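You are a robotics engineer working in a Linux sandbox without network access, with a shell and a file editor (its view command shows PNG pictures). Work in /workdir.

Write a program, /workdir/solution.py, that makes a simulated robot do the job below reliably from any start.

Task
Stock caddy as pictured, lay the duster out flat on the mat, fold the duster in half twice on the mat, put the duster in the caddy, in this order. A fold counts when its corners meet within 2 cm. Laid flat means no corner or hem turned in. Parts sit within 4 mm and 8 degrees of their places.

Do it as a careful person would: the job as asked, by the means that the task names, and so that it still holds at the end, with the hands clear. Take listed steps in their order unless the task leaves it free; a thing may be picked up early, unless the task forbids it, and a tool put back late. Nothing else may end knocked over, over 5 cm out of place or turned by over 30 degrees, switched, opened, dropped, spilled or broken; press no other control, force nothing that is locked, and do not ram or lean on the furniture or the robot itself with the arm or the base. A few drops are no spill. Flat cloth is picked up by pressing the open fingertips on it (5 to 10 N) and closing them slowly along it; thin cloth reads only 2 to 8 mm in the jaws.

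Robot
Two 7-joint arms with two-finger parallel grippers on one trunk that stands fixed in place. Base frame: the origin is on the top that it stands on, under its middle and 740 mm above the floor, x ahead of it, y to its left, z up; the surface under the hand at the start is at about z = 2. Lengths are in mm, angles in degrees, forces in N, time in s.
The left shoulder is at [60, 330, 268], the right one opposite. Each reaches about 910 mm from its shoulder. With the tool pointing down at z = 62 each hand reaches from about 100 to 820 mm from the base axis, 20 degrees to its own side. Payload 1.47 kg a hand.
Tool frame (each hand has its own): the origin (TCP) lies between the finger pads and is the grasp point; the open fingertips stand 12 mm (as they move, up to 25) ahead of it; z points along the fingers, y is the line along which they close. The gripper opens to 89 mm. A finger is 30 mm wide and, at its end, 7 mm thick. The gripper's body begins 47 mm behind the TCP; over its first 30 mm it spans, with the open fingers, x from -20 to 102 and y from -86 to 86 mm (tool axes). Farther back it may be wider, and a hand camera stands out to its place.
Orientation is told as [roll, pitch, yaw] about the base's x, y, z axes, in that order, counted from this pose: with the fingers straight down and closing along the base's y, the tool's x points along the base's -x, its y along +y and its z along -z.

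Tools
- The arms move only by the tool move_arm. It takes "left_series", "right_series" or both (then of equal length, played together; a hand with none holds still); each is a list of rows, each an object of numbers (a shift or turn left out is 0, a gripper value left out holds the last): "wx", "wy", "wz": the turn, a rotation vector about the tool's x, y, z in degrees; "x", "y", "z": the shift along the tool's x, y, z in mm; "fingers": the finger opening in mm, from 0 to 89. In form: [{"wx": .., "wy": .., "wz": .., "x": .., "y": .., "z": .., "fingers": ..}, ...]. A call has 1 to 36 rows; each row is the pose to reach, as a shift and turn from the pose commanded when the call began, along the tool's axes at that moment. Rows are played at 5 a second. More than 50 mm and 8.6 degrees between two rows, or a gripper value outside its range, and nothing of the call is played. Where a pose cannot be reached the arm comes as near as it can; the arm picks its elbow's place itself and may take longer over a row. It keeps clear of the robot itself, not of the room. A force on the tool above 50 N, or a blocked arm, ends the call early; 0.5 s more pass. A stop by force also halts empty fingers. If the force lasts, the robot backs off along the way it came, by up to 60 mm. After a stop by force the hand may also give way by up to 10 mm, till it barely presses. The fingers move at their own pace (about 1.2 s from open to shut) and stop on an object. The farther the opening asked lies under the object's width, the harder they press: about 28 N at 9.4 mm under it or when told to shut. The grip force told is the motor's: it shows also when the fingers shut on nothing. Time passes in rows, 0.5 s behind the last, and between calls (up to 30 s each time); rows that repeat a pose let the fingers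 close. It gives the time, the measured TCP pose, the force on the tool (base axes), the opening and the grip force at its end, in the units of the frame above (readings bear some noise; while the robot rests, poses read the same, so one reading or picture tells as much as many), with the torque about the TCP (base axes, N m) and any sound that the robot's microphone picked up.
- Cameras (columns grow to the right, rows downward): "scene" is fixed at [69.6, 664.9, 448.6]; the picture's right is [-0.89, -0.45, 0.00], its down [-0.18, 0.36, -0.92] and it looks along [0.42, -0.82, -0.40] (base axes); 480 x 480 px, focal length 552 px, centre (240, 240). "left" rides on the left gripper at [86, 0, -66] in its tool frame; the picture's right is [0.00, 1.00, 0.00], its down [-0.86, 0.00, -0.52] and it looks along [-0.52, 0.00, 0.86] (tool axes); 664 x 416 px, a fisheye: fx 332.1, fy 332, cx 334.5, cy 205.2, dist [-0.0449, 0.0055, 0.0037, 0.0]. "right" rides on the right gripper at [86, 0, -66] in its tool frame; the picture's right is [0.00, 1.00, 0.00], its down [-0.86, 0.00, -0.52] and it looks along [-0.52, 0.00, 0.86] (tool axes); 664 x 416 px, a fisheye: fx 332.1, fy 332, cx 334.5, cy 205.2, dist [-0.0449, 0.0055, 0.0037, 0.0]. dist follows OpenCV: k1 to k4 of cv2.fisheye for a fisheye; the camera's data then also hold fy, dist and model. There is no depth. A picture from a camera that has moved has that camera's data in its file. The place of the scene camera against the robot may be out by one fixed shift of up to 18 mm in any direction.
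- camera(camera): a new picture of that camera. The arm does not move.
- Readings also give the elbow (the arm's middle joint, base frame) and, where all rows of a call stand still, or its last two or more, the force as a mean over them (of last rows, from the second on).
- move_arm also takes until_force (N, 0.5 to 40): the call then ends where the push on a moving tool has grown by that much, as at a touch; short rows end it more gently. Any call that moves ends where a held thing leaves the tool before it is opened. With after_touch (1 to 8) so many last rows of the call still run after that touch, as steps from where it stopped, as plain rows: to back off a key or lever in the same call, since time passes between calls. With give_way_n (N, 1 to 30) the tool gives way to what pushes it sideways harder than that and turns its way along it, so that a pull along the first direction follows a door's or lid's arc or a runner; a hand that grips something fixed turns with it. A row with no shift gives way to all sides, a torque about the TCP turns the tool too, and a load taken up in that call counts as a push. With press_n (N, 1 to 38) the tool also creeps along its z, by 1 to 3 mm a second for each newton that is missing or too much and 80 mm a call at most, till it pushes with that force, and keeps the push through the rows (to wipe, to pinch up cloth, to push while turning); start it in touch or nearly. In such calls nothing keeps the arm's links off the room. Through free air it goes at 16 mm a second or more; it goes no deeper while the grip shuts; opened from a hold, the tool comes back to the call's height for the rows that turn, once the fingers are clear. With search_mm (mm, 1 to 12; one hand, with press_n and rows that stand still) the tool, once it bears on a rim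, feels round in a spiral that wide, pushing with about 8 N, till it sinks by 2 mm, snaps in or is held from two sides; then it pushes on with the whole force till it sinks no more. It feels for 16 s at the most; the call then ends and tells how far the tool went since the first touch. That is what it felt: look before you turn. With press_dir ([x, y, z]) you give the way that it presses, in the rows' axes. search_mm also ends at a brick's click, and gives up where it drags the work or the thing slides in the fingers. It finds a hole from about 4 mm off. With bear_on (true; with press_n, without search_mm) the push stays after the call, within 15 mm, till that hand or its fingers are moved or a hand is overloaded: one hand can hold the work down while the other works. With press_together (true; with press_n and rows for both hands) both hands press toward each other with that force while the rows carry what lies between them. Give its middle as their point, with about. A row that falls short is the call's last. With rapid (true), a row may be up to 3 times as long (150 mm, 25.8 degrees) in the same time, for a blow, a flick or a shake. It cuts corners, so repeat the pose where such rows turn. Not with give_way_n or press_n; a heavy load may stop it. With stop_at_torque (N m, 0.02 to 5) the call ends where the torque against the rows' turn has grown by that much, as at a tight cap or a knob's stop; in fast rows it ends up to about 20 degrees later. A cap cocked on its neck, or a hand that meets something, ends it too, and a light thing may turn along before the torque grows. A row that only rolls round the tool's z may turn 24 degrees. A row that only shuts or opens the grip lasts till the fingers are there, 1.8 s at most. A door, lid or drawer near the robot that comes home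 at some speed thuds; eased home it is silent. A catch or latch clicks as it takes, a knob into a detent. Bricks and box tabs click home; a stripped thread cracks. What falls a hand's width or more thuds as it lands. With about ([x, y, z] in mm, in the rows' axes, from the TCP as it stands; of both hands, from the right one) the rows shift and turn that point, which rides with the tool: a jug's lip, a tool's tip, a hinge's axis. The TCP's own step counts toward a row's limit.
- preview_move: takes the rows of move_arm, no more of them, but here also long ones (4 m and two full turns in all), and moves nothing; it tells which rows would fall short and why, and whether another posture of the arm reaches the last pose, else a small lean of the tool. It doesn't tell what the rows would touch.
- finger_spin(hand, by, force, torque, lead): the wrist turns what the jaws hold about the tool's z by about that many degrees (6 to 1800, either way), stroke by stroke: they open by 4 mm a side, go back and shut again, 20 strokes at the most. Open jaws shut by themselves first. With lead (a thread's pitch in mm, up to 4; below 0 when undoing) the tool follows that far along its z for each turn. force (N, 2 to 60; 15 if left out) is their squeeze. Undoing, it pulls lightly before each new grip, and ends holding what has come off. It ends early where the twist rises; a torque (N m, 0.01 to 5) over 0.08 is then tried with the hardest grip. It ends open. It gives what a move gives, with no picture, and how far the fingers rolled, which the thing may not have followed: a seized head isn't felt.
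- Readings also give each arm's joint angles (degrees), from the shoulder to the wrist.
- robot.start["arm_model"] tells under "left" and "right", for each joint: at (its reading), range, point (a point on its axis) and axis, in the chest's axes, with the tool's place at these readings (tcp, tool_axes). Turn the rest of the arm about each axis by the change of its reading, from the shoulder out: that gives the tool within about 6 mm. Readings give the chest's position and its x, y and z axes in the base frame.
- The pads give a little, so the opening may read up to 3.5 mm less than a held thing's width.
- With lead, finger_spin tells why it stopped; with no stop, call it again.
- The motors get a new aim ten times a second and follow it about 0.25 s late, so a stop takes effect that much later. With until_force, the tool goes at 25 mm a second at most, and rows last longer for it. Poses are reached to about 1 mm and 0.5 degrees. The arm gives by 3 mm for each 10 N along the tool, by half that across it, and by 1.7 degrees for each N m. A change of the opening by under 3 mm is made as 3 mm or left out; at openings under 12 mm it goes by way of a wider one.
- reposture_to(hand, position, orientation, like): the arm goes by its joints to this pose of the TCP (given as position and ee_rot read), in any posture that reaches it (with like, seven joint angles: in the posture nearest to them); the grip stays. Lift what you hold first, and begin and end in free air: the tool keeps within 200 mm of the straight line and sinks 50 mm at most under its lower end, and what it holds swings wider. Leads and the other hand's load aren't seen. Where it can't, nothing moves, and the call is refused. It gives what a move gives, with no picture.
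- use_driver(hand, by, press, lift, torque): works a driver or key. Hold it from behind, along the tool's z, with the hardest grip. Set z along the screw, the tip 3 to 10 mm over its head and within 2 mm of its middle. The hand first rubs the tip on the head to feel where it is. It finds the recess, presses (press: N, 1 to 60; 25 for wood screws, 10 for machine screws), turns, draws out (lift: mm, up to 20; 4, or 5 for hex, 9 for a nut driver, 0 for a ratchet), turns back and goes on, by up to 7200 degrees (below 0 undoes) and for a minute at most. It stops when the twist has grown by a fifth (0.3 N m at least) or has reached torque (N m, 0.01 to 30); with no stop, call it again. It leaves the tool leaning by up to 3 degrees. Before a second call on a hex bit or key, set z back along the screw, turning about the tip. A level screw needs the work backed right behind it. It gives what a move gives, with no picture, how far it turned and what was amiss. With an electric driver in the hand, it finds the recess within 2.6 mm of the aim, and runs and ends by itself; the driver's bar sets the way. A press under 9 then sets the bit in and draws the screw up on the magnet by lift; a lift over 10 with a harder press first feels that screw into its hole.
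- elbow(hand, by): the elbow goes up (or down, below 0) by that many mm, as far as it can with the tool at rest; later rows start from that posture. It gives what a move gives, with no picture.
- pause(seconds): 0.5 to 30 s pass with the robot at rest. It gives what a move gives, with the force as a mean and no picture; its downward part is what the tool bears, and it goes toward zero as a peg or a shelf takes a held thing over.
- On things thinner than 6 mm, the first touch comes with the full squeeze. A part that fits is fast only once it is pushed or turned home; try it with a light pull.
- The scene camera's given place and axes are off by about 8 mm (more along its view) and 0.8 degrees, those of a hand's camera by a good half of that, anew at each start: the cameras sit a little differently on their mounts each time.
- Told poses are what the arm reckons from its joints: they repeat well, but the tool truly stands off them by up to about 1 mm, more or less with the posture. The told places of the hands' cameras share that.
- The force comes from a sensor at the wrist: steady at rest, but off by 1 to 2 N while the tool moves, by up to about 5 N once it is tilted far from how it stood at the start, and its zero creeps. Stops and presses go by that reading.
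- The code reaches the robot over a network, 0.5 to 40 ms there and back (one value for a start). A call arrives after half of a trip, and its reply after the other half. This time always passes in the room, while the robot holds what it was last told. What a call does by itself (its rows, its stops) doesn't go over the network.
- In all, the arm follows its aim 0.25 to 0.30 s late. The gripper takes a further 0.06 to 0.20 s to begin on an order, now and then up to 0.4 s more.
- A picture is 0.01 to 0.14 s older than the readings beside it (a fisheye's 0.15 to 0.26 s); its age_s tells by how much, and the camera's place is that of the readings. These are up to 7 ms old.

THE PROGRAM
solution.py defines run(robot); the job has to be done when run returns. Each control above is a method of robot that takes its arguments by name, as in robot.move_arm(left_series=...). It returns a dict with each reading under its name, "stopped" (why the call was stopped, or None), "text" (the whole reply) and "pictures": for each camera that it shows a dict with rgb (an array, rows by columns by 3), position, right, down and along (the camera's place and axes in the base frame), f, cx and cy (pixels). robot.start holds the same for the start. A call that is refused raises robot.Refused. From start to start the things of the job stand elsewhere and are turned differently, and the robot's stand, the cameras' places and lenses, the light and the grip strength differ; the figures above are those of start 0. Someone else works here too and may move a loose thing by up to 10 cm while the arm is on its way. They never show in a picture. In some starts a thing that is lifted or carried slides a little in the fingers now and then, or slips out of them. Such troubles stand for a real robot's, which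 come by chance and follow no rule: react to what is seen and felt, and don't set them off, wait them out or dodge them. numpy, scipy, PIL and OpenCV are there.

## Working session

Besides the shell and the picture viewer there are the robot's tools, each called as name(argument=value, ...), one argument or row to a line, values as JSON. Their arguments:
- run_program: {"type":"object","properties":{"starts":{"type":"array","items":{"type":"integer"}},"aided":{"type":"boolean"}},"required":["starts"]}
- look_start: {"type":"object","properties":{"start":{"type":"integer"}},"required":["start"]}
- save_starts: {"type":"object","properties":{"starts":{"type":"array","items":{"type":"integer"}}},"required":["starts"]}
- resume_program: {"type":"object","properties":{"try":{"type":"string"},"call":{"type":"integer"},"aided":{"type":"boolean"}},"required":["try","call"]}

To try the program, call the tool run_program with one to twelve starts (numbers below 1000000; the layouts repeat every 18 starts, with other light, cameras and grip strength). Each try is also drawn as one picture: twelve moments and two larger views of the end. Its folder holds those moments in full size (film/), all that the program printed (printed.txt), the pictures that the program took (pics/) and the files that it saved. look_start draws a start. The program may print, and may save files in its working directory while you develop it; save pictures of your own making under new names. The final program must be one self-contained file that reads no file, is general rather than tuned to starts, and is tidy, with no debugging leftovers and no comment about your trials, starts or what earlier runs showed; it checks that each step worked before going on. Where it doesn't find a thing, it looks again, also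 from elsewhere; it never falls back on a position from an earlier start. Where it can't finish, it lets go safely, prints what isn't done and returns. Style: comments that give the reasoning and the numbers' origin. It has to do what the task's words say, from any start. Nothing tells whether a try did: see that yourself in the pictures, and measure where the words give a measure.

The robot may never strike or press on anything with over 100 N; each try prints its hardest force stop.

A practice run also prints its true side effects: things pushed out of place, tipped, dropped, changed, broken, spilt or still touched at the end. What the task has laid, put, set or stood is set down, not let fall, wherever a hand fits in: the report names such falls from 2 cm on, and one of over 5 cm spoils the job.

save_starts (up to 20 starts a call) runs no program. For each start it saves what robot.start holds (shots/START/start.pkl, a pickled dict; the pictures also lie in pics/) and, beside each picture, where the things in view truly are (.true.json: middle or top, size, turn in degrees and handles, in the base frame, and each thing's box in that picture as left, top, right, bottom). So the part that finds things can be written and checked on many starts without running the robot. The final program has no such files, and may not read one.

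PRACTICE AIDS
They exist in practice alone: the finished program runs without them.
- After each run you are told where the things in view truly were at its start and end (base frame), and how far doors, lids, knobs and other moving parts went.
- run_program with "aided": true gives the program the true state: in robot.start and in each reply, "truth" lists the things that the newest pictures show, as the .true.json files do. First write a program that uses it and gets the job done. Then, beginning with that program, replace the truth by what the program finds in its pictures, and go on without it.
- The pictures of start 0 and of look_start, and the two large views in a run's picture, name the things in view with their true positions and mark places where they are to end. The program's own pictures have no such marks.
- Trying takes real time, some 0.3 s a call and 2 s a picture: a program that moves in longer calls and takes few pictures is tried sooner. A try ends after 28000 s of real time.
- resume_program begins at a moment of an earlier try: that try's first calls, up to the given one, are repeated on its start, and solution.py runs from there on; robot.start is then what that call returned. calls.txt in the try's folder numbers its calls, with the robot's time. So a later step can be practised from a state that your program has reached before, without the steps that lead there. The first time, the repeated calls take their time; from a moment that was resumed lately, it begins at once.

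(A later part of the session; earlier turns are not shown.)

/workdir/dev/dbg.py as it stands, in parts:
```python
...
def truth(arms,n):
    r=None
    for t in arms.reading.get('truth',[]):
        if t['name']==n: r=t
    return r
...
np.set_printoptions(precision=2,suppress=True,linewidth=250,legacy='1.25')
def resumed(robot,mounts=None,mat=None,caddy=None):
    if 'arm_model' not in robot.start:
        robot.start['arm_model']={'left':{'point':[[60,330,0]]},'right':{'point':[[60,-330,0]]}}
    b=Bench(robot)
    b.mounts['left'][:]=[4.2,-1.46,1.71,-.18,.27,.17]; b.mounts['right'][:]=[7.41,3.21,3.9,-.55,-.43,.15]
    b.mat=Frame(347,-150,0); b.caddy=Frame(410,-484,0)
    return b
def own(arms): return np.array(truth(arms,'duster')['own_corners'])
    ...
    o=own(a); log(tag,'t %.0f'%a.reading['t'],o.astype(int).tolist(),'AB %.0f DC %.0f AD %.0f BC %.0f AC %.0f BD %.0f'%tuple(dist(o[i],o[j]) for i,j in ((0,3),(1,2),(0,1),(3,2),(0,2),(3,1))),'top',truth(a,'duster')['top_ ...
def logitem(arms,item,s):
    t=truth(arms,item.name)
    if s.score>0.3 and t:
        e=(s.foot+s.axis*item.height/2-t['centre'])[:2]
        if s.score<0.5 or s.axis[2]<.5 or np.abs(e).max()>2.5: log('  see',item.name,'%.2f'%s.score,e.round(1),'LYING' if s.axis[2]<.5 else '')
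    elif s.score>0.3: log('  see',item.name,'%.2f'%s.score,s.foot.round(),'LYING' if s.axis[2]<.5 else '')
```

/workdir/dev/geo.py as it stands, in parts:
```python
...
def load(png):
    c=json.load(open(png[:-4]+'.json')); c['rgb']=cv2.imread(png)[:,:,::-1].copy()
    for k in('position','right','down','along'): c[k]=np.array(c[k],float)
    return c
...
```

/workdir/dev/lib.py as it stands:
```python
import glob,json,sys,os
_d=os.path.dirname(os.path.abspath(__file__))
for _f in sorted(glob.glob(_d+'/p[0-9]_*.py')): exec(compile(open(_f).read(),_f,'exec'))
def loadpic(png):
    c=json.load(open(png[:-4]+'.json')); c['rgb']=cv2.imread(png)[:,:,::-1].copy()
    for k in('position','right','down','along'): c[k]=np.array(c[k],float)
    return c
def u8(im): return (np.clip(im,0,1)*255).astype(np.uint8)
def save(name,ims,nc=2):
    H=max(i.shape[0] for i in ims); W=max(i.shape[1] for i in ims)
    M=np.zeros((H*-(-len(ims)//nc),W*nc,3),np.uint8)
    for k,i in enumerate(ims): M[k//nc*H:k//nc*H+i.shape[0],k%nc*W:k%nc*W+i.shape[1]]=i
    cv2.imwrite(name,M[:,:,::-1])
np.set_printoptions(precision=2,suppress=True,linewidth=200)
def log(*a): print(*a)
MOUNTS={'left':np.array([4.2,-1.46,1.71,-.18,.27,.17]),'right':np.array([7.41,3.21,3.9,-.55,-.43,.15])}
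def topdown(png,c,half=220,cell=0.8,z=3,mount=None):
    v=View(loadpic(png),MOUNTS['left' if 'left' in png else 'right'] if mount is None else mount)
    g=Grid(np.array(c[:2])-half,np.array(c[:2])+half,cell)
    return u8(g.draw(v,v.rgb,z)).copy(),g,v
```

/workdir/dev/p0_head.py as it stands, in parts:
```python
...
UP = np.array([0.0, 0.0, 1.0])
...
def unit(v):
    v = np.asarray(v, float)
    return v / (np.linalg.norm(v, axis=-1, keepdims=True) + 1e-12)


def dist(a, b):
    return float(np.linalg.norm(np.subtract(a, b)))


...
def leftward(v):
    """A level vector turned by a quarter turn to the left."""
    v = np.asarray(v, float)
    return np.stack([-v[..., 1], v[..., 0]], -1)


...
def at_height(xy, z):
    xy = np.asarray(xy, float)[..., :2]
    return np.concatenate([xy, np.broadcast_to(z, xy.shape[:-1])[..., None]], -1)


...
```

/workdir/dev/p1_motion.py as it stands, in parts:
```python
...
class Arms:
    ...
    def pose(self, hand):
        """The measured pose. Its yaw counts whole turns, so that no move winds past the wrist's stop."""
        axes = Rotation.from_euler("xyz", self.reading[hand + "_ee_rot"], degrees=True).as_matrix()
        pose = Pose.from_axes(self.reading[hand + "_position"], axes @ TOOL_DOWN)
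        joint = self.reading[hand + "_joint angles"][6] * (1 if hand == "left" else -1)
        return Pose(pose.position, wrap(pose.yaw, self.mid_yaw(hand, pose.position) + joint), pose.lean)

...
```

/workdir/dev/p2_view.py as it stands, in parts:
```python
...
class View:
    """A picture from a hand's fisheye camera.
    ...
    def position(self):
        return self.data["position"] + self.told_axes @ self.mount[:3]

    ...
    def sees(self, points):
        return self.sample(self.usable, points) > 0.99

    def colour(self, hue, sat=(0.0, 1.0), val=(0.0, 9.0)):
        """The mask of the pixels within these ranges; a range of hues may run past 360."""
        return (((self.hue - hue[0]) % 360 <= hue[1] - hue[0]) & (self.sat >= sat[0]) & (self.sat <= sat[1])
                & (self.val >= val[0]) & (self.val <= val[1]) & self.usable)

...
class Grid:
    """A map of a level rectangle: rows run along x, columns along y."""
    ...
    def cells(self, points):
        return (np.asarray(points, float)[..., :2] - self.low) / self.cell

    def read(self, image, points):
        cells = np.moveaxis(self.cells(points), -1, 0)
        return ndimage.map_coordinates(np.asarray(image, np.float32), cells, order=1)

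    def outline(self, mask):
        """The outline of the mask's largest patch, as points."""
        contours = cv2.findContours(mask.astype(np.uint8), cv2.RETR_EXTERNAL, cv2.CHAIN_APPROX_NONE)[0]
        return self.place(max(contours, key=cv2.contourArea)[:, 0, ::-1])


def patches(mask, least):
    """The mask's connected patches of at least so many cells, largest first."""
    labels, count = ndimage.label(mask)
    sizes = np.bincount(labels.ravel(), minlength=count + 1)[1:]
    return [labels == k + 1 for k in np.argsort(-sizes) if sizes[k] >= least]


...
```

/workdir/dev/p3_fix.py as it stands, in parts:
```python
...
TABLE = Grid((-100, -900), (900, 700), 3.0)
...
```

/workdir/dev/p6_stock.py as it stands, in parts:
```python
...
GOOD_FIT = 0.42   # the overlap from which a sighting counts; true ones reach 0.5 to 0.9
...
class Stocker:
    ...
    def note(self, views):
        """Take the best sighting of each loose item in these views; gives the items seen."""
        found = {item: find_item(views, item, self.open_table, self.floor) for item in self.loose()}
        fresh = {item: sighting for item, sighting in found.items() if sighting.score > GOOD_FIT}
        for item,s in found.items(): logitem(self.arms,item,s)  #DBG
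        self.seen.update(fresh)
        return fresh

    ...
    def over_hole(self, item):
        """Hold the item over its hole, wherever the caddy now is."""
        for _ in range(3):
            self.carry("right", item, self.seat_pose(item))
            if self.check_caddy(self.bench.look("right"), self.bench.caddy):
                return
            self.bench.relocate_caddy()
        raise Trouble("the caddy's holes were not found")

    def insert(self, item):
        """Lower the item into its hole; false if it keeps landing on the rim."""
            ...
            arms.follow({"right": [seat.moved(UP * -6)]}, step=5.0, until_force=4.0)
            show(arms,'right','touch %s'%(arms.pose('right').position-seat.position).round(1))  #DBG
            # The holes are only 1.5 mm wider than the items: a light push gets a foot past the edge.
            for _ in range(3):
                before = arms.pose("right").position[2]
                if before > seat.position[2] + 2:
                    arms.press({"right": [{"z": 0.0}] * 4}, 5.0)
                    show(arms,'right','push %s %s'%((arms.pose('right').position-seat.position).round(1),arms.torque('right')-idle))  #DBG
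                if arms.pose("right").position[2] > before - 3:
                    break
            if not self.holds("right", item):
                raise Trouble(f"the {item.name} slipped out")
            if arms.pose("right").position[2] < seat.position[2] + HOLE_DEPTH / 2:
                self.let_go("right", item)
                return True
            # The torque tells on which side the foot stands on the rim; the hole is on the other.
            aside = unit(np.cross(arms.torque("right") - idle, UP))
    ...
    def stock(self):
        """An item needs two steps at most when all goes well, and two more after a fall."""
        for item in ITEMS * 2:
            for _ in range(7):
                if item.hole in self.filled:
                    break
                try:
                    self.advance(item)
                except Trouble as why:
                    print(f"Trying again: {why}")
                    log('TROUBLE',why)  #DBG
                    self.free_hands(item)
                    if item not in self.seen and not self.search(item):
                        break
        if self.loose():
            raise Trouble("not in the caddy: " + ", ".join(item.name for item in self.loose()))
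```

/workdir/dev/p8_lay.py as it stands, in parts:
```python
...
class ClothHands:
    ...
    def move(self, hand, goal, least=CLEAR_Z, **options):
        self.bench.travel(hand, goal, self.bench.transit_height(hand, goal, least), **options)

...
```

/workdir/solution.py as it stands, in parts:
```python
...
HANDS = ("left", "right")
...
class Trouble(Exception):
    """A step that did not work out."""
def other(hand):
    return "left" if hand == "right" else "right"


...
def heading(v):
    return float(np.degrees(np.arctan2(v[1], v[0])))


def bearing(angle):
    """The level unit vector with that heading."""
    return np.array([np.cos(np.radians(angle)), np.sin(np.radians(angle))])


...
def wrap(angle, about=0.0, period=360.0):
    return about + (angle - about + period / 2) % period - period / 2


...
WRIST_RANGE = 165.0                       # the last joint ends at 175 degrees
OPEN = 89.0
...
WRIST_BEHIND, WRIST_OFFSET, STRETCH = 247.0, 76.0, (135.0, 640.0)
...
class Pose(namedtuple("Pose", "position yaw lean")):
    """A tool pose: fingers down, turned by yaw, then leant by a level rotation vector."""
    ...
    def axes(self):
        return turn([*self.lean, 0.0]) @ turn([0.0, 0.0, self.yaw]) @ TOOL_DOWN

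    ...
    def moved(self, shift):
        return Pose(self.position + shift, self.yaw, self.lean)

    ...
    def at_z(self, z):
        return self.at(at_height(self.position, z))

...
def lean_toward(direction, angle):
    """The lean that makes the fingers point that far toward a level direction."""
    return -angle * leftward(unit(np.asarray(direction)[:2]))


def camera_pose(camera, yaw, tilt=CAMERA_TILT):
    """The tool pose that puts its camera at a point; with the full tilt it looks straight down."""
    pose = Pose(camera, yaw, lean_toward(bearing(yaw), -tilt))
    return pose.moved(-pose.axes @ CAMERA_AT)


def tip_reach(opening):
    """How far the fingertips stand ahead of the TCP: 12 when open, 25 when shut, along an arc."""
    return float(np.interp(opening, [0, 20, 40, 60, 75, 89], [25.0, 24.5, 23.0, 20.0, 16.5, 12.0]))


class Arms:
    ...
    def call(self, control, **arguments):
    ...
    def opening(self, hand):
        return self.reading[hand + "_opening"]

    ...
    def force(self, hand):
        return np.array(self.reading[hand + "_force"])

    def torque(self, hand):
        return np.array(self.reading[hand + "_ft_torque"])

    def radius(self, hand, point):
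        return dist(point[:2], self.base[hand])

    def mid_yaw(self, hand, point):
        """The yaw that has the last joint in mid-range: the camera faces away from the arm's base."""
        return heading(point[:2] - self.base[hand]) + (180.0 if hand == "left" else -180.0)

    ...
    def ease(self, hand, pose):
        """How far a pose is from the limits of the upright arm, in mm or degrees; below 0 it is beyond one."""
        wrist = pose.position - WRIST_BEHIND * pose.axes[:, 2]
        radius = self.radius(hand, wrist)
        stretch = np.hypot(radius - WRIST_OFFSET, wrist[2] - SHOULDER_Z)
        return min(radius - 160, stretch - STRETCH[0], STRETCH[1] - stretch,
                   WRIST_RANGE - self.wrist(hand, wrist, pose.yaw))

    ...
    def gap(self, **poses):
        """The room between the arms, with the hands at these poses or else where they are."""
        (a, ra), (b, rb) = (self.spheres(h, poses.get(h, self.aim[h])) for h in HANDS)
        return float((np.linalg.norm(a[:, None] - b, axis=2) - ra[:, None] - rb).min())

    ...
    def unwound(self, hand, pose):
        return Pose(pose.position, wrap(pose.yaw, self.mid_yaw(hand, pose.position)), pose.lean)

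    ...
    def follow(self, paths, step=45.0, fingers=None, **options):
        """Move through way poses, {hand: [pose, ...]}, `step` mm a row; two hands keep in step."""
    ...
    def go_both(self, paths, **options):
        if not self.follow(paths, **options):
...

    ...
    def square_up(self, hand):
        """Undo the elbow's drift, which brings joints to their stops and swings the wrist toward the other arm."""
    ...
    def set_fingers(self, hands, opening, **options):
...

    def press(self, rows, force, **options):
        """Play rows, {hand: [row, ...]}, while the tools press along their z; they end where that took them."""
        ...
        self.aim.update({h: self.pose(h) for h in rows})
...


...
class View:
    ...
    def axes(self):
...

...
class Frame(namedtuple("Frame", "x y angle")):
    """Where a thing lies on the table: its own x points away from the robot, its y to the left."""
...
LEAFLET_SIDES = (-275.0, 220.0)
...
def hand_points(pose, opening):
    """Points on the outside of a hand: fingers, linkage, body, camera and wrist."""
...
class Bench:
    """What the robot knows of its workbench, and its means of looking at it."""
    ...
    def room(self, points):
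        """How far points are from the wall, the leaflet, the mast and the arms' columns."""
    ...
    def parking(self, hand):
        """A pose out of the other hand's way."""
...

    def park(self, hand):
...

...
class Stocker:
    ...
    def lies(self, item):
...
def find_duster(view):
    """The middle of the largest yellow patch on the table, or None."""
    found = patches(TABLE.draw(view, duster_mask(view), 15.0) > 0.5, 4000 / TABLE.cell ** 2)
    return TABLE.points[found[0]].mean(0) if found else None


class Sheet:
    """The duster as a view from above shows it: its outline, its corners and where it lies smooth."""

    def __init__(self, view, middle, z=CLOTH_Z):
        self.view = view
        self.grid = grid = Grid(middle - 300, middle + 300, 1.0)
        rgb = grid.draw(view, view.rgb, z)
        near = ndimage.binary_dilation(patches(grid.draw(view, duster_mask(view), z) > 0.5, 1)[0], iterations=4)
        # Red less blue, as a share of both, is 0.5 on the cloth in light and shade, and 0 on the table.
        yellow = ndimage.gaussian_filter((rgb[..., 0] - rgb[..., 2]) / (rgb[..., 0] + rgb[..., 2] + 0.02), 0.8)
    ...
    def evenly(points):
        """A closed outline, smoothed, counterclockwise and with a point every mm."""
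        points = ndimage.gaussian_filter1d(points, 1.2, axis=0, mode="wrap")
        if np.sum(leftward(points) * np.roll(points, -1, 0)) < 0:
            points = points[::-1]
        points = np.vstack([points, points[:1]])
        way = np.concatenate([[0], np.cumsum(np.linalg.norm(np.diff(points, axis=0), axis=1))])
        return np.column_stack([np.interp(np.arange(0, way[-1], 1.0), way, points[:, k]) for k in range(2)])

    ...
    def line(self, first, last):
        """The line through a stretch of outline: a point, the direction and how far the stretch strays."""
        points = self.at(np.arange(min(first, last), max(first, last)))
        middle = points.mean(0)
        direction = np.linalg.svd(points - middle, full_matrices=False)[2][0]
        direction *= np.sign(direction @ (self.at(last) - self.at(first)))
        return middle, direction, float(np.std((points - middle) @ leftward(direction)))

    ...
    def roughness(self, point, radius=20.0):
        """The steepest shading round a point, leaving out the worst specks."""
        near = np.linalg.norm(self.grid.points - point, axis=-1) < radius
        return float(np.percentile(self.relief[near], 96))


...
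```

```bash
cd /workdir; python3 - <<'E'
s=open('dev/p6_stock.py').read()
s=s.replace("""            for _ in range(3):
                before = arms.pose("right").position[2]""","""            for _ in range(7):
                before = arms.pose("right").position[2]""")
s=s.replace("""if arms.pose("right").position[2] > before - 3:""","""if arms.pose("right").position[2] > before - 2:""")
s=s.replace("""        fresh = {item: sighting for item, sighting in found.items() if sighting.score > GOOD_FIT}""","""        # A lying model has one more freedom, so it fits other things of that colour more easily.
        fresh = {item: seen for item, seen in found.items() if seen.score > GOOD_FIT + 0.1 * (seen.axis is not UP)}""")
open('dev/p6_stock.py','w').write(s)
E
cat > dev/p7_sheet.py <<'E'
# ---------------------------------------------------------------------------------------------
# Seeing the duster
# ---------------------------------------------------------------------------------------------

SIDE = 280.0     # the duster is square; measured lying flat
CLOTH_Z = 3.0    # the height of its outline where it lies flat

# A corner of the outline: its two hems leave it `ahead` (counterclockwise) and `behind`, the cloth ends
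# `blunt` mm short of where they meet, and `flaw` is small where it looks like one of the cloth's own.
Corner = namedtuple("Corner", "point index ahead behind blunt flaw")


def duster_mask(view):
    return view.colour((36, 60), sat=(0.42, 1.0), val=(0.08, 9.0))


def find_duster(view):
    """The middle of the largest yellow patch on the table, or None."""
    found = patches(TABLE.draw(view, duster_mask(view), 15.0) > 0.5, 4000 / TABLE.cell ** 2)
    return TABLE.points[found[0]].mean(0) if found else None


class Sheet:
    """The duster as a view from above shows it: its outline, its corners and where it lies smooth."""

    def __init__(self, view, middle, z=CLOTH_Z):
        self.view = view
        self.grid = grid = Grid(middle - 300, middle + 300, 1.0)
        rgb = grid.draw(view, view.rgb, z)
        near = ndimage.binary_dilation(patches(grid.draw(view, duster_mask(view), z) > 0.5, 1)[0], iterations=4)
        # Red less blue, as a share of both, is 0.5 on the cloth in light and shade, and 0 on the table.
        yellow = ndimage.gaussian_filter((rgb[..., 0] - rgb[..., 2]) / (rgb[..., 0] + rgb[..., 2] + 0.02), 0.8)
        self.mask = ndimage.binary_fill_holes(patches(near & (yellow > 0.45 * np.median(yellow[near])), 1)[0])
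        self.share = float(self.mask.sum()) / SIDE ** 2
        self.middle = grid.points[self.mask].mean(0)
        self.outline = self.evenly(grid.outline(self.mask))
        outward = -leftward(self.along(np.arange(len(self.outline)), 4))
        self.whole = view.sees(at_height(self.outline + 6 * outward, z)).mean() > 0.98
        # Folds and loose layers show as steps in brightness; the weave averages out over 2 mm.
        inside = ndimage.binary_erosion(self.mask, iterations=3).astype(np.float32)
        light = np.log(rgb[..., 0] + 0.02)
        light = ndimage.gaussian_filter(light * inside, 2.0) / (ndimage.gaussian_filter(inside, 2.0) + 1e-6)
        self.relief = np.hypot(*np.gradient(light)) * inside
        self.corners = self.find_corners()

    @staticmethod
    def evenly(points):
        """A closed outline, smoothed, counterclockwise and with a point every mm."""
        points = ndimage.gaussian_filter1d(points, 1.2, axis=0, mode="wrap")
        if np.sum(leftward(points) * np.roll(points, -1, 0)) < 0:
            points = points[::-1]
        points = np.vstack([points, points[:1]])
        way = np.concatenate([[0], np.cumsum(np.linalg.norm(np.diff(points, axis=0), axis=1))])
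        return np.column_stack([np.interp(np.arange(0, way[-1], 1.0), way, points[:, k]) for k in range(2)])

    def at(self, index):
        return self.outline[np.asarray(index, int) % len(self.outline)]

    def along(self, index, span=8):
        return unit(self.at(np.add(index, span)) - self.at(np.subtract(index, span)))

    def bends(self, span):
        """By how much the outline turns left at each of its points, from `span` before it to `span` after."""
        index = np.arange(len(self.outline))
        before, after = self.along(index - span, span - 1), self.along(index + span, span - 1)
        bend = np.degrees(np.arctan2(np.sum(leftward(before) * after, 1), np.sum(before * after, 1)))
        return ndimage.gaussian_filter1d(bend, span / 3.5, mode="wrap")

    def line(self, first, last):
        """The line through a stretch of outline: a point, the direction and how far the stretch strays."""
        points = self.at(np.arange(min(first, last), max(first, last)))
        middle = points.mean(0)
        direction = np.linalg.svd(points - middle, full_matrices=False)[2][0]
        direction *= np.sign(direction @ (self.at(last) - self.at(first)))
        return middle, direction, float(np.std((points - middle) @ leftward(direction)))

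    def find_corners(self):
        """The outline's convex bends, best first: sharp ones, and at a coarser scale those with a curled tip."""
        found = []
        for span, near, far, tip, penalty in ((7, 5, 32, 2.0, 0.0), (24, 24, 70, 17.0, 0.8)):
            bend = self.bends(span)
            for k in np.flatnonzero((bend > 45) & (bend == ndimage.maximum_filter1d(bend, 4 * span, mode="wrap"))):
                (a, u, stray_a), (b, v, stray_b) = self.line(k + near, k + far), self.line(k - near, k - far)
                angle = np.degrees(np.arccos(np.clip(u @ v, -1, 1)))
                if 40 < angle < 135:
                    point = a + u * np.linalg.solve(np.column_stack([u, -v]), b - a)[0]
                    blunt = np.linalg.norm(self.at(np.arange(k - near - 3, k + near + 4)) - point, axis=1).min()
                    flaw = abs(angle - 90) / 12 + max(blunt - tip, 0) / 1.5 + max(stray_a, stray_b) + penalty
                    found.append(Corner(point, int(k), u, v, float(blunt), float(flaw)))
        corners = []
        for corner in sorted(found, key=lambda corner: corner.flaw):
            if all(dist(corner.point, better.point) > 28 for better in corners):
                corners.append(corner)
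        return corners

    def hem_length(self, corner, way):
        """How far the hem runs from a corner, ahead (way 1) or behind (-1), till it bends into a fold."""
        steps = np.arange(28 + int(corner.blunt), int(SIDE))
        index = (corner.index + way * steps) % len(self.outline)
        straight = self.along(index) @ (way * (corner.ahead if way > 0 else corner.behind)) > np.cos(np.radians(40))
        smooth = np.abs(self.bends(9)[index]) < 27
        return float(steps[np.argmin(np.append((straight & smooth)[:-1], False))])

    def roughness(self, point, radius=20.0):
        """The steepest shading round a point, leaving out the worst specks."""
        near = np.linalg.norm(self.grid.points - point, axis=-1) < radius
        return float(np.percentile(self.relief[near], 96))


E
cat > dev/t5.py <<'E'
import sys; sys.path.insert(0,'dev')
from lib import *
import pickle
def mounts_of(png):
    st=png.split('/')[1].split('start')[1]
    fs=[png.split('/pics')[0]+'/state.pkl']+sorted(glob.glob(f'runs/*_start{st}/state.pkl'))[::-1]
    fs=[f for f in fs if os.path.exists(f)]
    return pickle.load(open(fs[0],'rb'))[0] if fs else MOUNTS
def draw(png,half=230,z=3):
    v=View(loadpic(png),mounts_of(png)['left' if 'left' in png else 'right'])
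    m=find_duster(v); s=Sheet(v,m,z)
    g=Grid(m-half,m+half,1.0)
    im=u8(g.draw(v,v.rgb,z)).copy()
    rel=u8(np.repeat(s.grid.read(s.relief,g.points)[...,None],3,2)*25)
    P=lambda p:tuple(int(x) for x in g.cells(p)[::-1])
    for c in s.corners:
        cv2.circle(im,P(c.point),4,(255,0,0),1); cv2.putText(im,'%.1f/%d'%(c.flaw,c.blunt),P(c.point+[0,6]),0,.45,(0,0,0),1)
        if c.flaw<3:
            for w in (1,-1): cv2.circle(im,P(s.at(c.index+w*s.hem_length(c,w))),2,(0,0,255),-1)
    cv2.putText(im,png[5:].replace('/pics','').replace('_start','s')[:-4]+' %.2f %s (%d,%d)'%(s.share,s.whole,*m),(3,14),0,.45,(0,0,0),1)
    return im,rel,s,P
if __name__=='__main__':
    ims=[draw(f if f.endswith('png') else 'runs/'+f+'.png',200)[0] for f in sys.argv[1:]]
    save('v/a.png',ims,min(4,len(ims)))
E
ls runs/037_start0/pics runs/044_start1/pics | grep png | tr '\n' ' '; python3 dev/t5.py 020_start0/pics/168_right 020_start0/pics/181_left 020_start0/pics/199_left 024_start0/pics/228_left $(ls runs/037_start0/pics/*left.png) runs/044_start1/pics/010_left.png runs/044_start9/pics/008_left.png
```

```text
180_scene.png 184_left.png 190_scene.png 194_left.png 000_left.png 000_right.png 000_scene.png 009_left.png 010_right.png 014_left.png 015_right.png 019_left.png 020_right.png 023_left.png 024_right.png 029_right.png 038_right.png 046_right.png 050_right.png 058_right.png 070_right.png 074_right.png 082_right.png 091_right.png 096_left.png 111_right.png 118_right.png 126_right.png 129_right.png 137_right.png 144_right.png Traceback (most recent call last):
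  File "/workdir/dev/t5.py", line 23, in <module>
    ims=[draw(f if f.endswith('png') else 'runs/'+f+'.png',200)[0] for f in sys.argv[1:]]
         ~~~~^^^^^^^^^^^^^^^^^^^^^^^^^^^^^^^^^^^^^^^^^^^^^^^^^^
  File "/workdir/dev/t5.py", line 10, in draw
    v=View(loadpic(png),mounts_of(png)['left' if 'left' in png else 'right'])
           ~~~~~~~^^^^^
  File "/workdir/dev/lib.py", line 5, in loadpic
    c=json.load(open(png[:-4]+'.json')); c['rgb']=cv2.imread(png)[:,:,::-1].copy()
                ~~~~^^^^^^^^^^^^^^^^^^
FileNotFoundError: [Errno 2] No such file or directory: 'runs/044_start1/pics/010_left.json'
```

```bash
cd /workdir; sed -i 's/(seen.axis is not UP)/(seen.axis[2] < 0.5)/' dev/p6_stock.py; python3 dev/t5.py 020_start0/pics/168_right 020_start0/pics/181_left 020_start0/pics/199_left 024_start0/pics/228_left $(ls runs/037_start0/pics/*left.png) runs/044_start1/pics/009_left.png $(ls runs/044_start9/pics/*_left.png | sed -n 2p)
```

```text
(no output)
```

View /workdir/v/a.png

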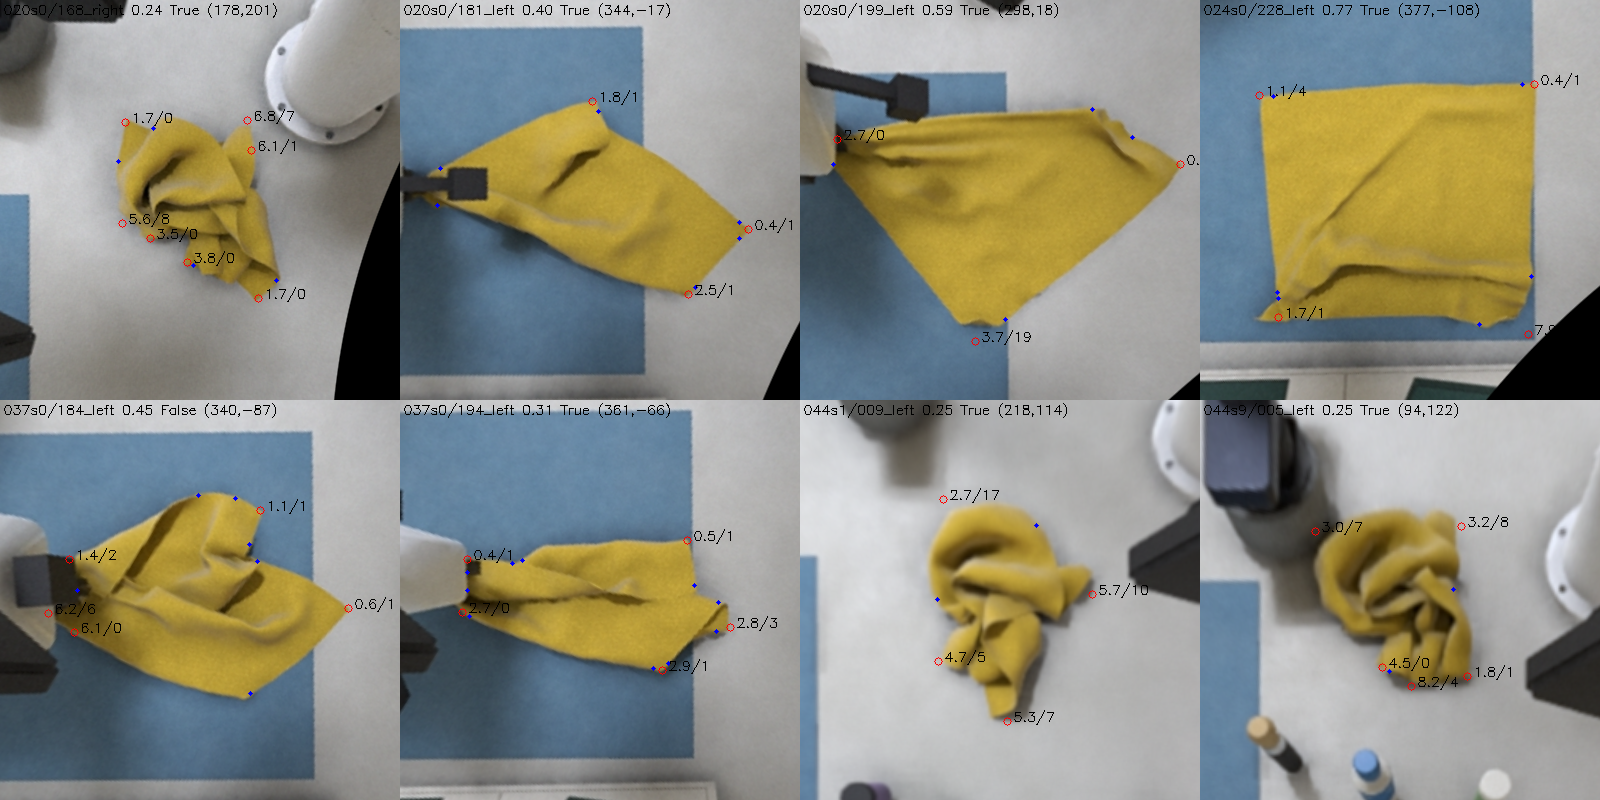

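```bash
cd /workdir; cp dev/p8_lay.py dev/old_p8.txt; cat > dev/p8_hands.py <<'E'
# ---------------------------------------------------------------------------------------------
# Handling the duster
# ---------------------------------------------------------------------------------------------

PINCH = 30.0        # the opening from which a pleat is pinched up beside a hem
PINCH_FORCE = 8.0   # within the 5 to 10 N advised
INSET = 22.0        # this far inside a hem, both open fingertips stand on the cloth
CLEAR_Z = 110.0     # an empty hand passes over the duster at this height
HANDS_APART = 235.0  # upright hands this far apart have room for their wrists


def tips_at(point, z, yaw, lean=(0.0, 0.0)):
    """The pose that has the shut fingertips at height z over a point."""
    pose = Pose(at_height(point, z), yaw, lean)
    return pose.moved(-tip_reach(0) * pose.axes[:, 2])


def touching(point, yaw, lean=(0.0, 0.0)):
    """The pose that has the fingertips on the cloth; leaning, they stand on one end of their 30 mm edge."""
    pose = tips_at(point, CLOTH_Z, yaw, lean)
    return pose.moved(15 * pose.axes[:, 0] * np.clip(10 * pose.axes[2, 0], -1, 1))


class ClothHands:
    """The moves that all work on the duster is made of. A station is a pose for each hand that takes part."""

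    def __init__(self, bench):
        self.bench, self.arms = bench, bench.arms

    def leeway(self, stations, opening=PINCH):
        """How far a series of stations stays from the arms' limits, the furniture and the other arm."""
        arms, margins = self.arms, []
        for station in stations:
            margins.append(arms.gap(**{h: station.get(h, self.bench.parking(h)) for h in HANDS}))
            for hand, pose in station.items():
                margins += [arms.ease(hand, pose), self.bench.room(hand_points(pose, opening)),
                            WRIST_RANGE - abs(pose.yaw - arms.mid_yaw(hand, pose.position))]
        return min(margins)

    def viewpoint(self, hand, eye):
        """The pose for a view from `eye`, or from near it, that is clear of all else and needs least turning."""
        options = []
        for aside in ((0, 0, 0), (70, 0, 0), (70, -70, 0), (70, 70, 0), (140, 0, 0), (140, -100, 0)):
            for yaw in range(0, 360, 15):
                # With this tilt what lies under the camera shows above the picture's middle, clear of the fingers.
                tilt = 23.0 + np.degrees(bearing(yaw) @ aside[:2] / eye[2])
                pose = self.arms.unwound(hand, camera_pose(eye + aside, yaw, tilt))
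                options.append((abs(pose.yaw - self.arms.aim[hand].yaw) + 3 * np.linalg.norm(aside)
                                + 30 * max(30 - self.leeway([{hand: pose}], OPEN), 0), pose))
        return min(options, key=lambda option: option[0])[1]

    def look(self, middle, height=430.0, z=CLOTH_Z):
        """The duster, seen from straight above."""
        for _ in range(3):
            hand = "left" if middle[1] > -260 and self.arms.radius("left", middle) > 260 else "right"
            self.bench.park(other(hand))
            self.bench.move(hand, self.viewpoint(hand, at_height(middle, height)), CLEAR_Z, fingers=OPEN)
            view = self.bench.look(hand)
            found = find_duster(view)
            if found is None:
                raise Trouble("the duster is not in view")
            if dist(found, middle[:2]) < 100:
                break
            middle = found
        sheet = Sheet(view, found, z)
        pw(self.arms,'LOOK %.2f'%sheet.share)  #DBG
        log('   ',[(c.point.astype(int).tolist(),round(c.flaw,1),int(c.blunt),int(sheet.hem_length(c,1)),int(sheet.hem_length(c,-1))) for c in sheet.corners if c.flaw<5])  #DBG
        return sheet

    def approach(self, station, opening):
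        """Bring the hands down until their fingertips touch the cloth; gives the torques felt before that."""
        arms = self.arms
        # The hand that is farther from its goal may be in the other's way, so it clears out first.
        for hand in HANDS:
            if hand not in station or arms.gap(**{other(hand): station.get(other(hand), arms.aim[other(hand)])}) < 60:
                self.bench.park(hand)
                break
        for hand in sorted(station, key=lambda h: -arms.gap(**{h: station[h]})):
            self.bench.move(hand, station[hand].at_z(CLEAR_Z), CLEAR_Z, fingers=opening)
            arms.square_up(hand)
        arms.go_both({h: [pose.moved(UP * 45)] for h, pose in station.items()})
        arms.call("pause", seconds=0.5)
        idle = {h: arms.torque(h) for h in station}
        for hand, pose in station.items():
            arms.follow({hand: [pose.moved(UP * -8)]}, step=5.0, until_force=2.5)
        return idle

    def pinch(self, station, opening=PINCH):
        """Press the open fingertips on the cloth and close them along it; true if all hands hold some."""
        arms = self.arms
        self.level(self.approach(station, opening), opening)
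        # The tiny shifts make these timed rows, of 3 mm each, where plain ones would close at full speed.
        closing = [*np.arange(opening - 3, 11, -3.0), 6.0, 0.0, 0.0, 0.0]
        arms.press({h: [{"fingers": float(f), "z": 0.01 * k} for k, f in enumerate(closing)] for h in station},
                   PINCH_FORCE)
        pw(arms,'pinched')  #DBG
        # Friction under the fingertips can stall them short of the pleat; they shut once the push is off.
        arms.follow({h: [arms.aim[h].moved(UP * z) for z in (2, 4, 5, 5, 5)] for h in station}, fingers=0)
        pw(arms,'eased')  #DBG
        return all(self.holds(hand) for hand in station)

    def level(self, idle, opening):
        """Tilt the pressing hands till both fingertips bear: a third of a degree lifts one of them off."""
        arms = self.arms
        tilts = dict.fromkeys(idle, 0.0)
        for _ in range(5):
            arms.press({h: [{"wx": tilt}] * 3 for h, tilt in tilts.items()}, PINCH_FORCE)
            # The load's lever, as a share of the way from the middle to a fingertip.
            uneven = {h: (arms.torque(h) - idle[h]) @ arms.aim[h].axes[:, 0] * 1000 / PINCH_FORCE / (opening / 2 + 3)
                      for h in idle}
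            log('level',{h:(round(u,2),arms.force(h)[2],arms.pose(h).position[2]) for h,u in uneven.items()})  #DBG
            tilts = {h: float(0.4 * share) if abs(share) > 0.45 else 0.0 for h, share in uneven.items()}
            if not any(tilts.values()):
                break

    def holds(self, hand):
        return self.arms.opening(hand) > 0.9

    def carry(self, stations, step=28.0):
        self.arms.go_both({h: [station[h] for station in stations] for h in stations[0]}, step=step)
        if not all(self.holds(hand) for hand in stations[0]):
            raise Trouble("the duster slipped out")

    def rise(self, hands):
        self.arms.go_both({h: [self.arms.aim[h].at_z(max(CLEAR_Z, self.arms.aim[h].position[2]))] for h in hands})

    def release(self, hands, opening=40.0):
        """Open the fingers lightly pressed on the cloth, which spreads the pleat out again."""
        self.arms.press(dict.fromkeys(hands, [{"fingers": f} for f in (0.0, opening)]), 3.0)
        pw(self.arms,'released')  #DBG
        self.rise(hands)

    def tauten(self, most):
        """Draw the hands apart, by `most` at most, until the cloth between them is just taut; gives by how much."""
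        arms = self.arms
        before = arms.aim["left"].position - arms.aim["right"].position
        along = at_height(unit(before[:2]), 0.0)
        arms.follow({h: [arms.aim[h].moved(side * most / 2 * along)] for h, side in zip(HANDS, (1, -1))},
                    step=2.5, until_force=2.0)
        gained = (arms.aim["left"].position - arms.aim["right"].position - before) @ along
        log('taut %.0f + %.0f of %.0f'%(before@along,gained,most),arms.force('left'),arms.force('right'),bool(arms.stopped))  #DBG
        return gained - (4.0 if arms.stopped else 0.0)


E
rm dev/p8_lay.py; cat > dev/p9_lay.py <<'E'
# ---------------------------------------------------------------------------------------------
# Laying the duster out
# ---------------------------------------------------------------------------------------------

TRAIL_LEAN = 20.0   # the fingers point back along cloth that they draw, so it isn't kinked at their tips
FAR_HEM = 160.0     # where the far hem is laid, from the mat's middle: 13 mm short of its edge

# A place to pinch beside a hem, with the heading in which that hem runs counterclockwise.
Hold = namedtuple("Hold", "point heading")


def corner_hold(corner, way):
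    return Hold(corner.point + INSET * (corner.ahead + corner.behind),
                heading(corner.ahead if way > 0 else -corner.behind))


class Spreader(ClothHands):
    """Opens the heap and lays the duster flat on the mat.

    Hung from one corner and drawn along the table, it shows the opposite corner with part of its hems.
    Hung from two places on such a hem and drawn over the mat, it opens.
    """

    def trail_plans(self, sheet):
        """Ways to hang the duster by a corner and draw it toward the robot, beside the leaflet."""
        mat = self.bench.mat
        lane = mat.y + LEAFLET_SIDES[1] + 60
        back = lean_toward((1, 0), TRAIL_LEAN)
        for corner in sheet.corners[:6]:
            # In a heap no corner looks clean; what sticks out farthest is most likely one.
            merit = dist(corner.point, sheet.middle) / 12 - corner.flaw
            point = corner.point + INSET * 1.4 * unit(corner.ahead + corner.behind)
            inward = heading(corner.ahead + corner.behind)
            for hand, quarter, far in product(HANDS, range(45, 360, 90), (550, 510, 470)):
                grip = self.arms.unwound(hand, touching(point, inward + quarter))
                yaw = wrap(quarter, self.arms.mid_yaw(hand, np.array([350, lane])))
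                stations = [grip, grip.at_z(150), tips_at((far, lane), 375, yaw, back),
                            tips_at((far - 10, lane), 340, yaw, back), tips_at((215, lane), 30, yaw, back),
                            tips_at((180, lane), 10, yaw, back)]
                yield merit + far / 100 - abs(yaw - grip.yaw) / 300, [{hand: pose} for pose in stations]

    def trail(self, sheet):
        stations = self.best(self.trail_plans(sheet))
        if not self.pinch(stations[0]):
            raise Trouble("the fingers came up empty")
        self.carry(stations[1:3])
        self.arms.call("pause", seconds=0.5)
        pw(self.arms,'hanging')  #DBG
        self.carry(stations[3:])
        self.arms.set_fingers(stations[0], PINCH)
        self.rise(stations[0])
        return np.mean([pose.position[:2] for station in stations[2::3] for pose in station.values()], axis=0)

    def best(self, plans):
        """The plan of most merit among those that the arms have room for."""
        rated = [(merit - max(15 - room, 0) / 5, stations) for merit, stations in plans
                 if (room := self.leeway(stations)) > 0]
        if not rated:
            raise Trouble("no hand can get at the duster")
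        merit, stations = max(rated, key=lambda plan: plan[0])
        log('plan %.1f room %.0f'%(merit,self.leeway(stations)),[{h:(p.position.astype(int).tolist(),int(p.yaw)) for h,p in st.items()} for st in (stations[0],stations[-1])])  #DBG
        return stations

    def hem_holds(self, sheet):
        """Pairs of holds on one hem, for the right hand and the left, each with its merit."""
        for corner, way in product((c for c in sheet.corners if c.flaw < 3), (1, -1)):
            length = sheet.hem_length(corner, way)
            index = corner.index + way * (length - 15)
            far = Hold(sheet.at(index) + INSET * leftward(sheet.along(index - way * 10, 15)),
                       heading(sheet.along(index - way * 10, 15)))
            for partner in sheet.corners:
                if (partner.flaw < 4.5 and SIDE - 45 < dist(partner.point, corner.point) < SIDE + 20
                        and dist(partner.point, sheet.at(index)) < 80):
                    far, length = corner_hold(partner, -way), SIDE
            if length > 135:
                yield length / 25 - corner.flaw, (corner_hold(corner, way), far)[::way]

    def hem_lay(self, holds, yaws, span, y):
        """The stations that hang the duster from a hem and lay it down away from the robot."""
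        splay = np.degrees(np.arcsin(max(HANDS_APART - span, 0) / 2 / WRIST_BEHIND))
        end = self.bench.mat.x + FAR_HEM - INSET
        stations = []
        # The cloth hangs 258 mm under the pleat, and comes down as fast as the hands go forward.
        for x, z, lean in ((-262, 280, 1), (-262, 255, 1), (-30, 22, 1), (0, 8, 0)):
            stations.append({h: tips_at((end + x, y + side * span / 2), z, yaws[h] + wrap(90 - hold.heading),
                                        lean_toward((0, -side), splay) + lean_toward((-1, 0), lean * TRAIL_LEAN))
                             for h, side, hold in zip(HANDS, (1, -1), holds[::-1])})
        return stations

    def hem_plans(self, sheet):
        for merit, holds in self.hem_holds(sheet):
            span = dist(holds[0].point, holds[1].point)
            splay = np.degrees(np.arcsin(max(HANDS_APART - span, 0) / 2 / WRIST_BEHIND))
            for turns, aside in product(product((0, 180), repeat=2), range(20, 200, 30)):
                grips = {h: self.arms.unwound(h, touching(hold.point, hold.heading + half,
                                                          lean_toward(-side * bearing(hold.heading), splay)))
                         for h, side, hold, half in zip(HANDS, (1, -1), holds[::-1], turns)}
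                lay = self.hem_lay(holds, {h: grip.yaw for h, grip in grips.items()}, span, self.bench.mat.y + aside)
                yield merit - aside / 40, [grips, {h: grip.at_z(170) for h, grip in grips.items()}, *lay]

    def lay(self, stations):
        if not self.pinch(stations[0]):
            raise Trouble("the fingers came up empty")
        self.carry(stations[1:3])
        span = dist(*(pose.position for pose in stations[2].values()))
        gain = self.tauten(min(40.0, max(SIDE - 2 * INSET + 12 - span, 4.0)))
        pw(self.arms,'hanging'); self.arms.call('camera',camera='scene')  #DBG
        self.carry([{h: station[h].moved([0, side * gain / 2, 0]) for h, side in zip(HANDS, (1, -1))}
                    for station in stations[3:]])
        pw(self.arms,'laid')  #DBG
        self.release(HANDS)
        return np.mean([pose.position[:2] for station in stations[2::3] for pose in station.values()], axis=0)

    def open_up(self, sheet):
        """One step toward a flat duster; gives about where it then lies."""
        try:
            stations = self.best(self.hem_plans(sheet))
        except Trouble:
            return self.trail(sheet)
        return self.lay(stations)


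E
python3 - <<'E'
s=open('/workdir/dev/dbg.py').read()
i=s.index('def resumed'); j=s.index('def logitem')
s=s[:i]+'''def resumed(robot,start):
    if 'arm_model' not in robot.start:
        robot.start['arm_model']={'left':{'point':[[60,330,0]]},'right':{'point':[[60,-330,0]]}}
    b=Bench(robot); m,mat,caddy=STATES[start]
    for h in HANDS: b.mounts[h][:]=m[h]
    b.mat=Frame(*mat); b.caddy=Frame(*caddy)
    return b
def own(arms): return np.array(truth(arms,'duster')['own_corners'])
def pw(a,tag):
    d=truth(a,'duster')
    if not d: return log(tag,'t %.0f'%a.reading['t'],'open',a.opening('left'),a.opening('right'))
    o=own(a); log(tag,'t %.0f'%a.reading['t'],str(o.astype(int).tolist()).replace(' ',''),'AB %.0f DC %.0f AD %.0f BC %.0f AC %.0f BD %.0f'%tuple(dist(o[i],o[j]) for i,j in ((0,3),(1,2),(0,1),(3,2),(0,2),(3,1))),'top %d'%d['top_z'],d['lies_open'],'open',a.opening('left'),a.opening('right'))
'''+s[j:]
open('/workdir/dev/dbg.py','w').write(s)
E
cat > dev/states.py <<'E'
import glob,pickle
S={0:({'left':[4.2,-1.46,1.71,-.18,.27,.17],'right':[7.41,3.21,3.9,-.55,-.43,.15]},(347,-150,0),(410,-484,0))}
for f in sorted(glob.glob('/workdir/runs/*/state.pkl')):
    st=int(f.split('start')[1].split('/')[0])
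    if st==0: continue
    m,a,c=pickle.load(open(f,'rb'))
    S[st]=({h:[round(float(x),3) for x in v] for h,v in m.items()},tuple(round(float(x),2) for x in a),tuple(round(float(x),2) for x in c))
print('STATES =',S)
E
cat > dev/mk.sh <<'E'
#!/bin/sh
# development build: all parts, the logging helpers and a driver
cd /workdir; python3 dev/states.py > /tmp/states.py; cat dev/p[0-9]_*.py dev/q[0-9]_*.py dev/dbg.py /tmp/states.py "$@" > solution.py 2>/dev/null; python3 -m py_compile solution.py && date
E
cat > dev/d1.py <<'E'
def run(robot):
    st={210:1,195:9}.get(int(robot.start['t']),0)
    b=resumed(robot,st); a=b.arms; f=Spreader(b)
    mid={0:(184,205),1:(224,112),9:(98,125)}[st]
    for k in range(3):
        s=f.look(np.array(mid,float),430 if k else 330)
        if s.share>0.85: return
        mid=f.open_up(s)
    f.look(mid)
E
sed -i "s/glob.glob(_d+'\/p\[0-9\]_\*.py')/glob.glob(_d+'\/[pq][0-9]_*.py')/" dev/lib.py
cat > dev/t8.py <<'E'
# offline planning on saved pictures
import sys; sys.path.insert(0,'dev')
from t5 import *
import time
class R:
    def __init__(s,st): s.start=pickle.load(open(f'shots/{st}/start.pkl','rb'))
MATS={0:(347,-150),1:(347,-250),9:(247,-200),8:(297,-250),2:(297,-200)}
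for f in sys.argv[1:]:
    st=int(f.split('start')[1].split('/')[0]); b=Bench(R(st%18)); b.mat=Frame(*MATS[st],0)
    s=draw(f if f.endswith('png') else 'runs/'+f+'.png')[2]; sp=Spreader(b)
    for g in (sp.hem_plans,sp.trail_plans):
        t=time.time()
        try: sp.best(g(s))
        except Trouble as e: print(f,g.__name__,e)
        print('  %.1fs'%(time.time()-t))
E
sh dev/mk.sh dev/d1.py; python3 dev/t8.py 020_start0/pics/168_right 020_start0/pics/199_left 044_start1/pics/009_left 044_start9/pics/005_left
```

```text
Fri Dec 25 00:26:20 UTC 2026
020_start0/pics/168_right hem_plans no hand can get at the duster
  0.0s
plan 4.0 room 6 [{'right': ([182, 148, 28], -8)}, {'right': ([171, 130, 33], -135)}]
  0.4s
plan 10.4 room 31 [{'left': ([272, 165, 28], 144), 'right': ([407, 0, 28], -232)}, {'left': ([485, -18, 32], 90), 'right': ([485, -241, 32], -270)}]
  0.2s
plan 18.1 room 7 [{'right': ([269, 168, 28], -214)}, {'right': ([171, 130, 33], -135)}]
  0.2s
044_start1/pics/009_left hem_plans no hand can get at the duster
  0.0s
044_start1/pics/009_left trail_plans no hand can get at the duster
  0.2s
044_start9/pics/005_left hem_plans no hand can get at the duster
  0.0s
plan 5.3 room 6 [{'left': ([145, 130, 28], 257)}, {'left': ([171, 80, 33], 135)}]
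  0.3s
```

```bash
cd /workdir; cat > /tmp/x.py <<'E'
import sys; sys.argv=sys.argv[:1]
exec(open('dev/t8.py').read())
for f,st in (('020_start0/pics/168_right',0),('044_start1/pics/009_left',1)):
    b=Bench(R(st)); b.mat=Frame(*MATS[st],0); a=b.arms
    s=draw('runs/'+f+'.png')[2]; sp=Spreader(b)
    P=sorted(sp.trail_plans(s),key=lambda p:-p[0]-min(sp.leeway(p[1]),0)/20)
    for m,S in P[:4]:
        print('%.1f'%m,[(h,p.position.astype(int).tolist(),int(p.yaw)) for h,p in S[0].items()],[[int(v) for v in (a.gap(**{h:p,other(h):b.parking(other(h))}),a.ease(h,p),b.room(hand_points(p,30)),165-abs(p.yaw-a.mid_yaw(h,p.position)))] for stn in S for h,p in stn.items()])
E
python3 /tmp/x.py
```

```text
12.6 [('right', [126, 143, 28], -192)] [[2, 70, 29, 70], [-4, 70, 29, 70], [215, -3, 127, 76], [207, 21, 134, 75], [15, 37, 60, 47], [6, 33, 47, 43]]
12.6 [('right', [126, 143, 27], -12)] [[2, 79, 29, 79], [-4, 79, 29, 79], [181, -3, 141, 73], [176, 21, 134, 74], [15, 112, 15, 102], [6, 116, 3, 106]]
12.8 [('left', [246, 257, 28], 47)] [[380, -11, 34, 54], [366, 39, 34, 54], [380, 93, 127, 97], [380, 92, 134, 97], [269, 0, 64, 66], [265, -9, 36, 59]]
12.8 [('left', [246, 257, 28], 227)] [[380, -11, 34, 95], [380, 39, 34, 95], [380, 56, 141, 52], [380, 57, 134, 52], [265, 0, 20, 83], [265, -9, -3, 90]]
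11.9 [('right', [143, 75, 27], -9)] [[72, 72, -10, 72], [58, 72, -10, 72], [280, 54, 141, 66], [276, 72, 134, 67], [111, 110, 7, 97], [106, 115, -22, 102]]
11.9 [('left', [143, 75, 28], 170)] [[219, 56, 12, 102], [195, 96, 12, 102], [355, 83, 127, 151], [353, 112, 134, 152], [170, 96, 7, 146], [166, 90, -22, 140]]
11.9 [('right', [143, 75, 28], -189)] [[72, 77, 12, 77], [58, 77, 12, 77], [303, 54, 127, 83], [299, 77, 134, 82], [111, 39, 7, 52], [106, 34, -22, 47]]
11.9 [('left', [143, 75, 27], -9)] [[219, 47, -10, 47], [195, 47, -10, 47], [355, -7, 141, -28], [353, -7, 134, -27], [170, 18, 7, 3], [166, 24, -22, 9]]
```

```bash
cd /workdir; python3 - <<'E'
s=open('dev/p9_lay.py').read()
i=s.index('        mat = self.bench.mat\n        lane'); j=s.index('    def trail(self')
s=s[:i]+'''        back = lean_toward((1, 0), TRAIL_LEAN)
        for corner in sheet.corners[:6]:
            # In a heap no corner looks clean; what sticks out farthest is most likely one.
            tip = sheet.at(corner.index)
            merit = dist(tip, sheet.middle) / 8 - corner.flaw / 2 - corner.blunt / 8
            inward = heading(corner.ahead + corner.behind)
            point = tip + (1.4 * INSET - min(corner.blunt, 12) * (corner.flaw < 3)) * bearing(inward)
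            for hand, quarter, lean, far, aside in product(HANDS, range(45, 360, 90), (0, 14, -14), (550, 490), (60, 120)):
                grip = self.arms.unwound(hand, touching(point, inward + quarter, lean_toward(bearing(inward + quarter), lean)))
                lane = self.bench.mat.y + LEAFLET_SIDES[1] + aside
                yaw = wrap(quarter, self.arms.mid_yaw(hand, np.array([350, lane])))
                stations = [grip, grip.at_z(150), tips_at((far, lane), 375, yaw, back),
                            tips_at((far - 10, lane), 340, yaw, back), tips_at((240, lane), 35, yaw, back),
                            tips_at((200, lane), 10, yaw, back / 2)]
                yield (merit + far / 100 - aside / 100 - abs(lean) / 20 - abs(yaw - grip.yaw) / 300,
                       [{hand: pose} for pose in stations])

'''+s[j:]
i=s.index('        rated = [(merit'); j=s.index("        log('plan")
s=s[:i]+'''        merit, stations = -np.inf, None
        for promise, plan in sorted(plans, key=lambda plan: -plan[0]):
            if promise > merit and (room := self.leeway(plan)) > 0 and promise - max(15 - room, 0) / 5 > merit:
                merit, stations = promise - max(15 - room, 0) / 5, plan
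        if not stations:
            raise Trouble("no hand can get at the duster")
'''+s[j:]
open('dev/p9_lay.py','w').write(s)
E
sh dev/mk.sh dev/d1.py; python3 dev/t8.py 020_start0/pics/168_right 044_start1/pics/009_left 044_start9/pics/005_left
```

```text
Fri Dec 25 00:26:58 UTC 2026
020_start0/pics/168_right hem_plans no hand can get at the duster
  0.0s
plan 16.3 room 16 [{'right': ([240, 260, 30], -222)}, {'right': ([195, 130, 34], -45)}]
  0.3s
044_start1/pics/009_left hem_plans no hand can get at the duster
  0.0s
plan 15.6 room 23 [{'left': ([302, 113, 28], 53)}, {'left': ([195, 30, 34], 225)}]
  0.1s
044_start9/pics/005_left hem_plans no hand can get at the duster
  0.0s
plan 16.1 room 23 [{'left': ([150, 174, 30], 93)}, {'left': ([195, 80, 34], 225)}]
  0.1s
```

resume_program(
  try="044_start1",
  call=118,
  aided=true,
)

```text
start 1: the program ran to its end; ended at 347 s after 63 calls; force stops 0; side effects: none; picture: runs/045_start1/film.png
truly, at the start (base frame, mm): screen spray middle [513.0, 117.0, 58.0], turned -50.0 degrees; swab tube middle [437.0, 57.0, 45.0], turned -144.0 degrees; air blower middle [530.0, 0.0, 54.0], turned -174.0 degrees; keyboard brush middle [448.0, 274.0, 48.0], turned -112.0 degrees; putty pot middle [414.0, -9.0, 30.0], turned -168.0 degrees; duster middle [224.0, 112.0, 17.0], its own corners [[336.0, 105.0, 1.0], [279.0, 57.0, 5.0], [128.0, 122.0, 2.0], [194.0, 207.0, 10.0]], 27% lying open; mat top [347.0, -250.0, 2.0], turned -90.0 degrees; caddy top [288.0, -575.0, 4.0], turned -90.0 degrees; leaflet middle [641.0, -255.0, 133.0], turned -91.0 degrees; caddy middle [317.0, -575.0, 15.0], turned -90.0 degrees
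truly, at the end (base frame, mm): screen spray middle [415.0, -485.0, 62.0], turned -90.0 degrees; swab tube middle [415.0, -528.0, 49.0], turned -163.0 degrees; air blower middle [415.0, -578.0, 58.0], turned 176.0 degrees; keyboard brush middle [415.0, -626.0, 52.0], turned -142.0 degrees; putty pot middle [415.0, -668.0, 34.0], turned 162.0 degrees; duster middle [416.0, -216.0, 8.0], its own corners [[434.0, -114.0, 8.0], [466.0, -351.0, 19.0], [308.0, -341.0, 2.0], [329.0, -108.0, 3.0]], 61% lying open; mat top [347.0, -250.0, 2.0], turned -90.0 degrees; caddy top [288.0, -575.0, 4.0], turned -90.0 degrees; caddy middle [317.0, -575.0, 15.0], turned -90.0 degrees; leaflet middle [641.0, -255.0, 133.0], turned -91.0 degrees
```

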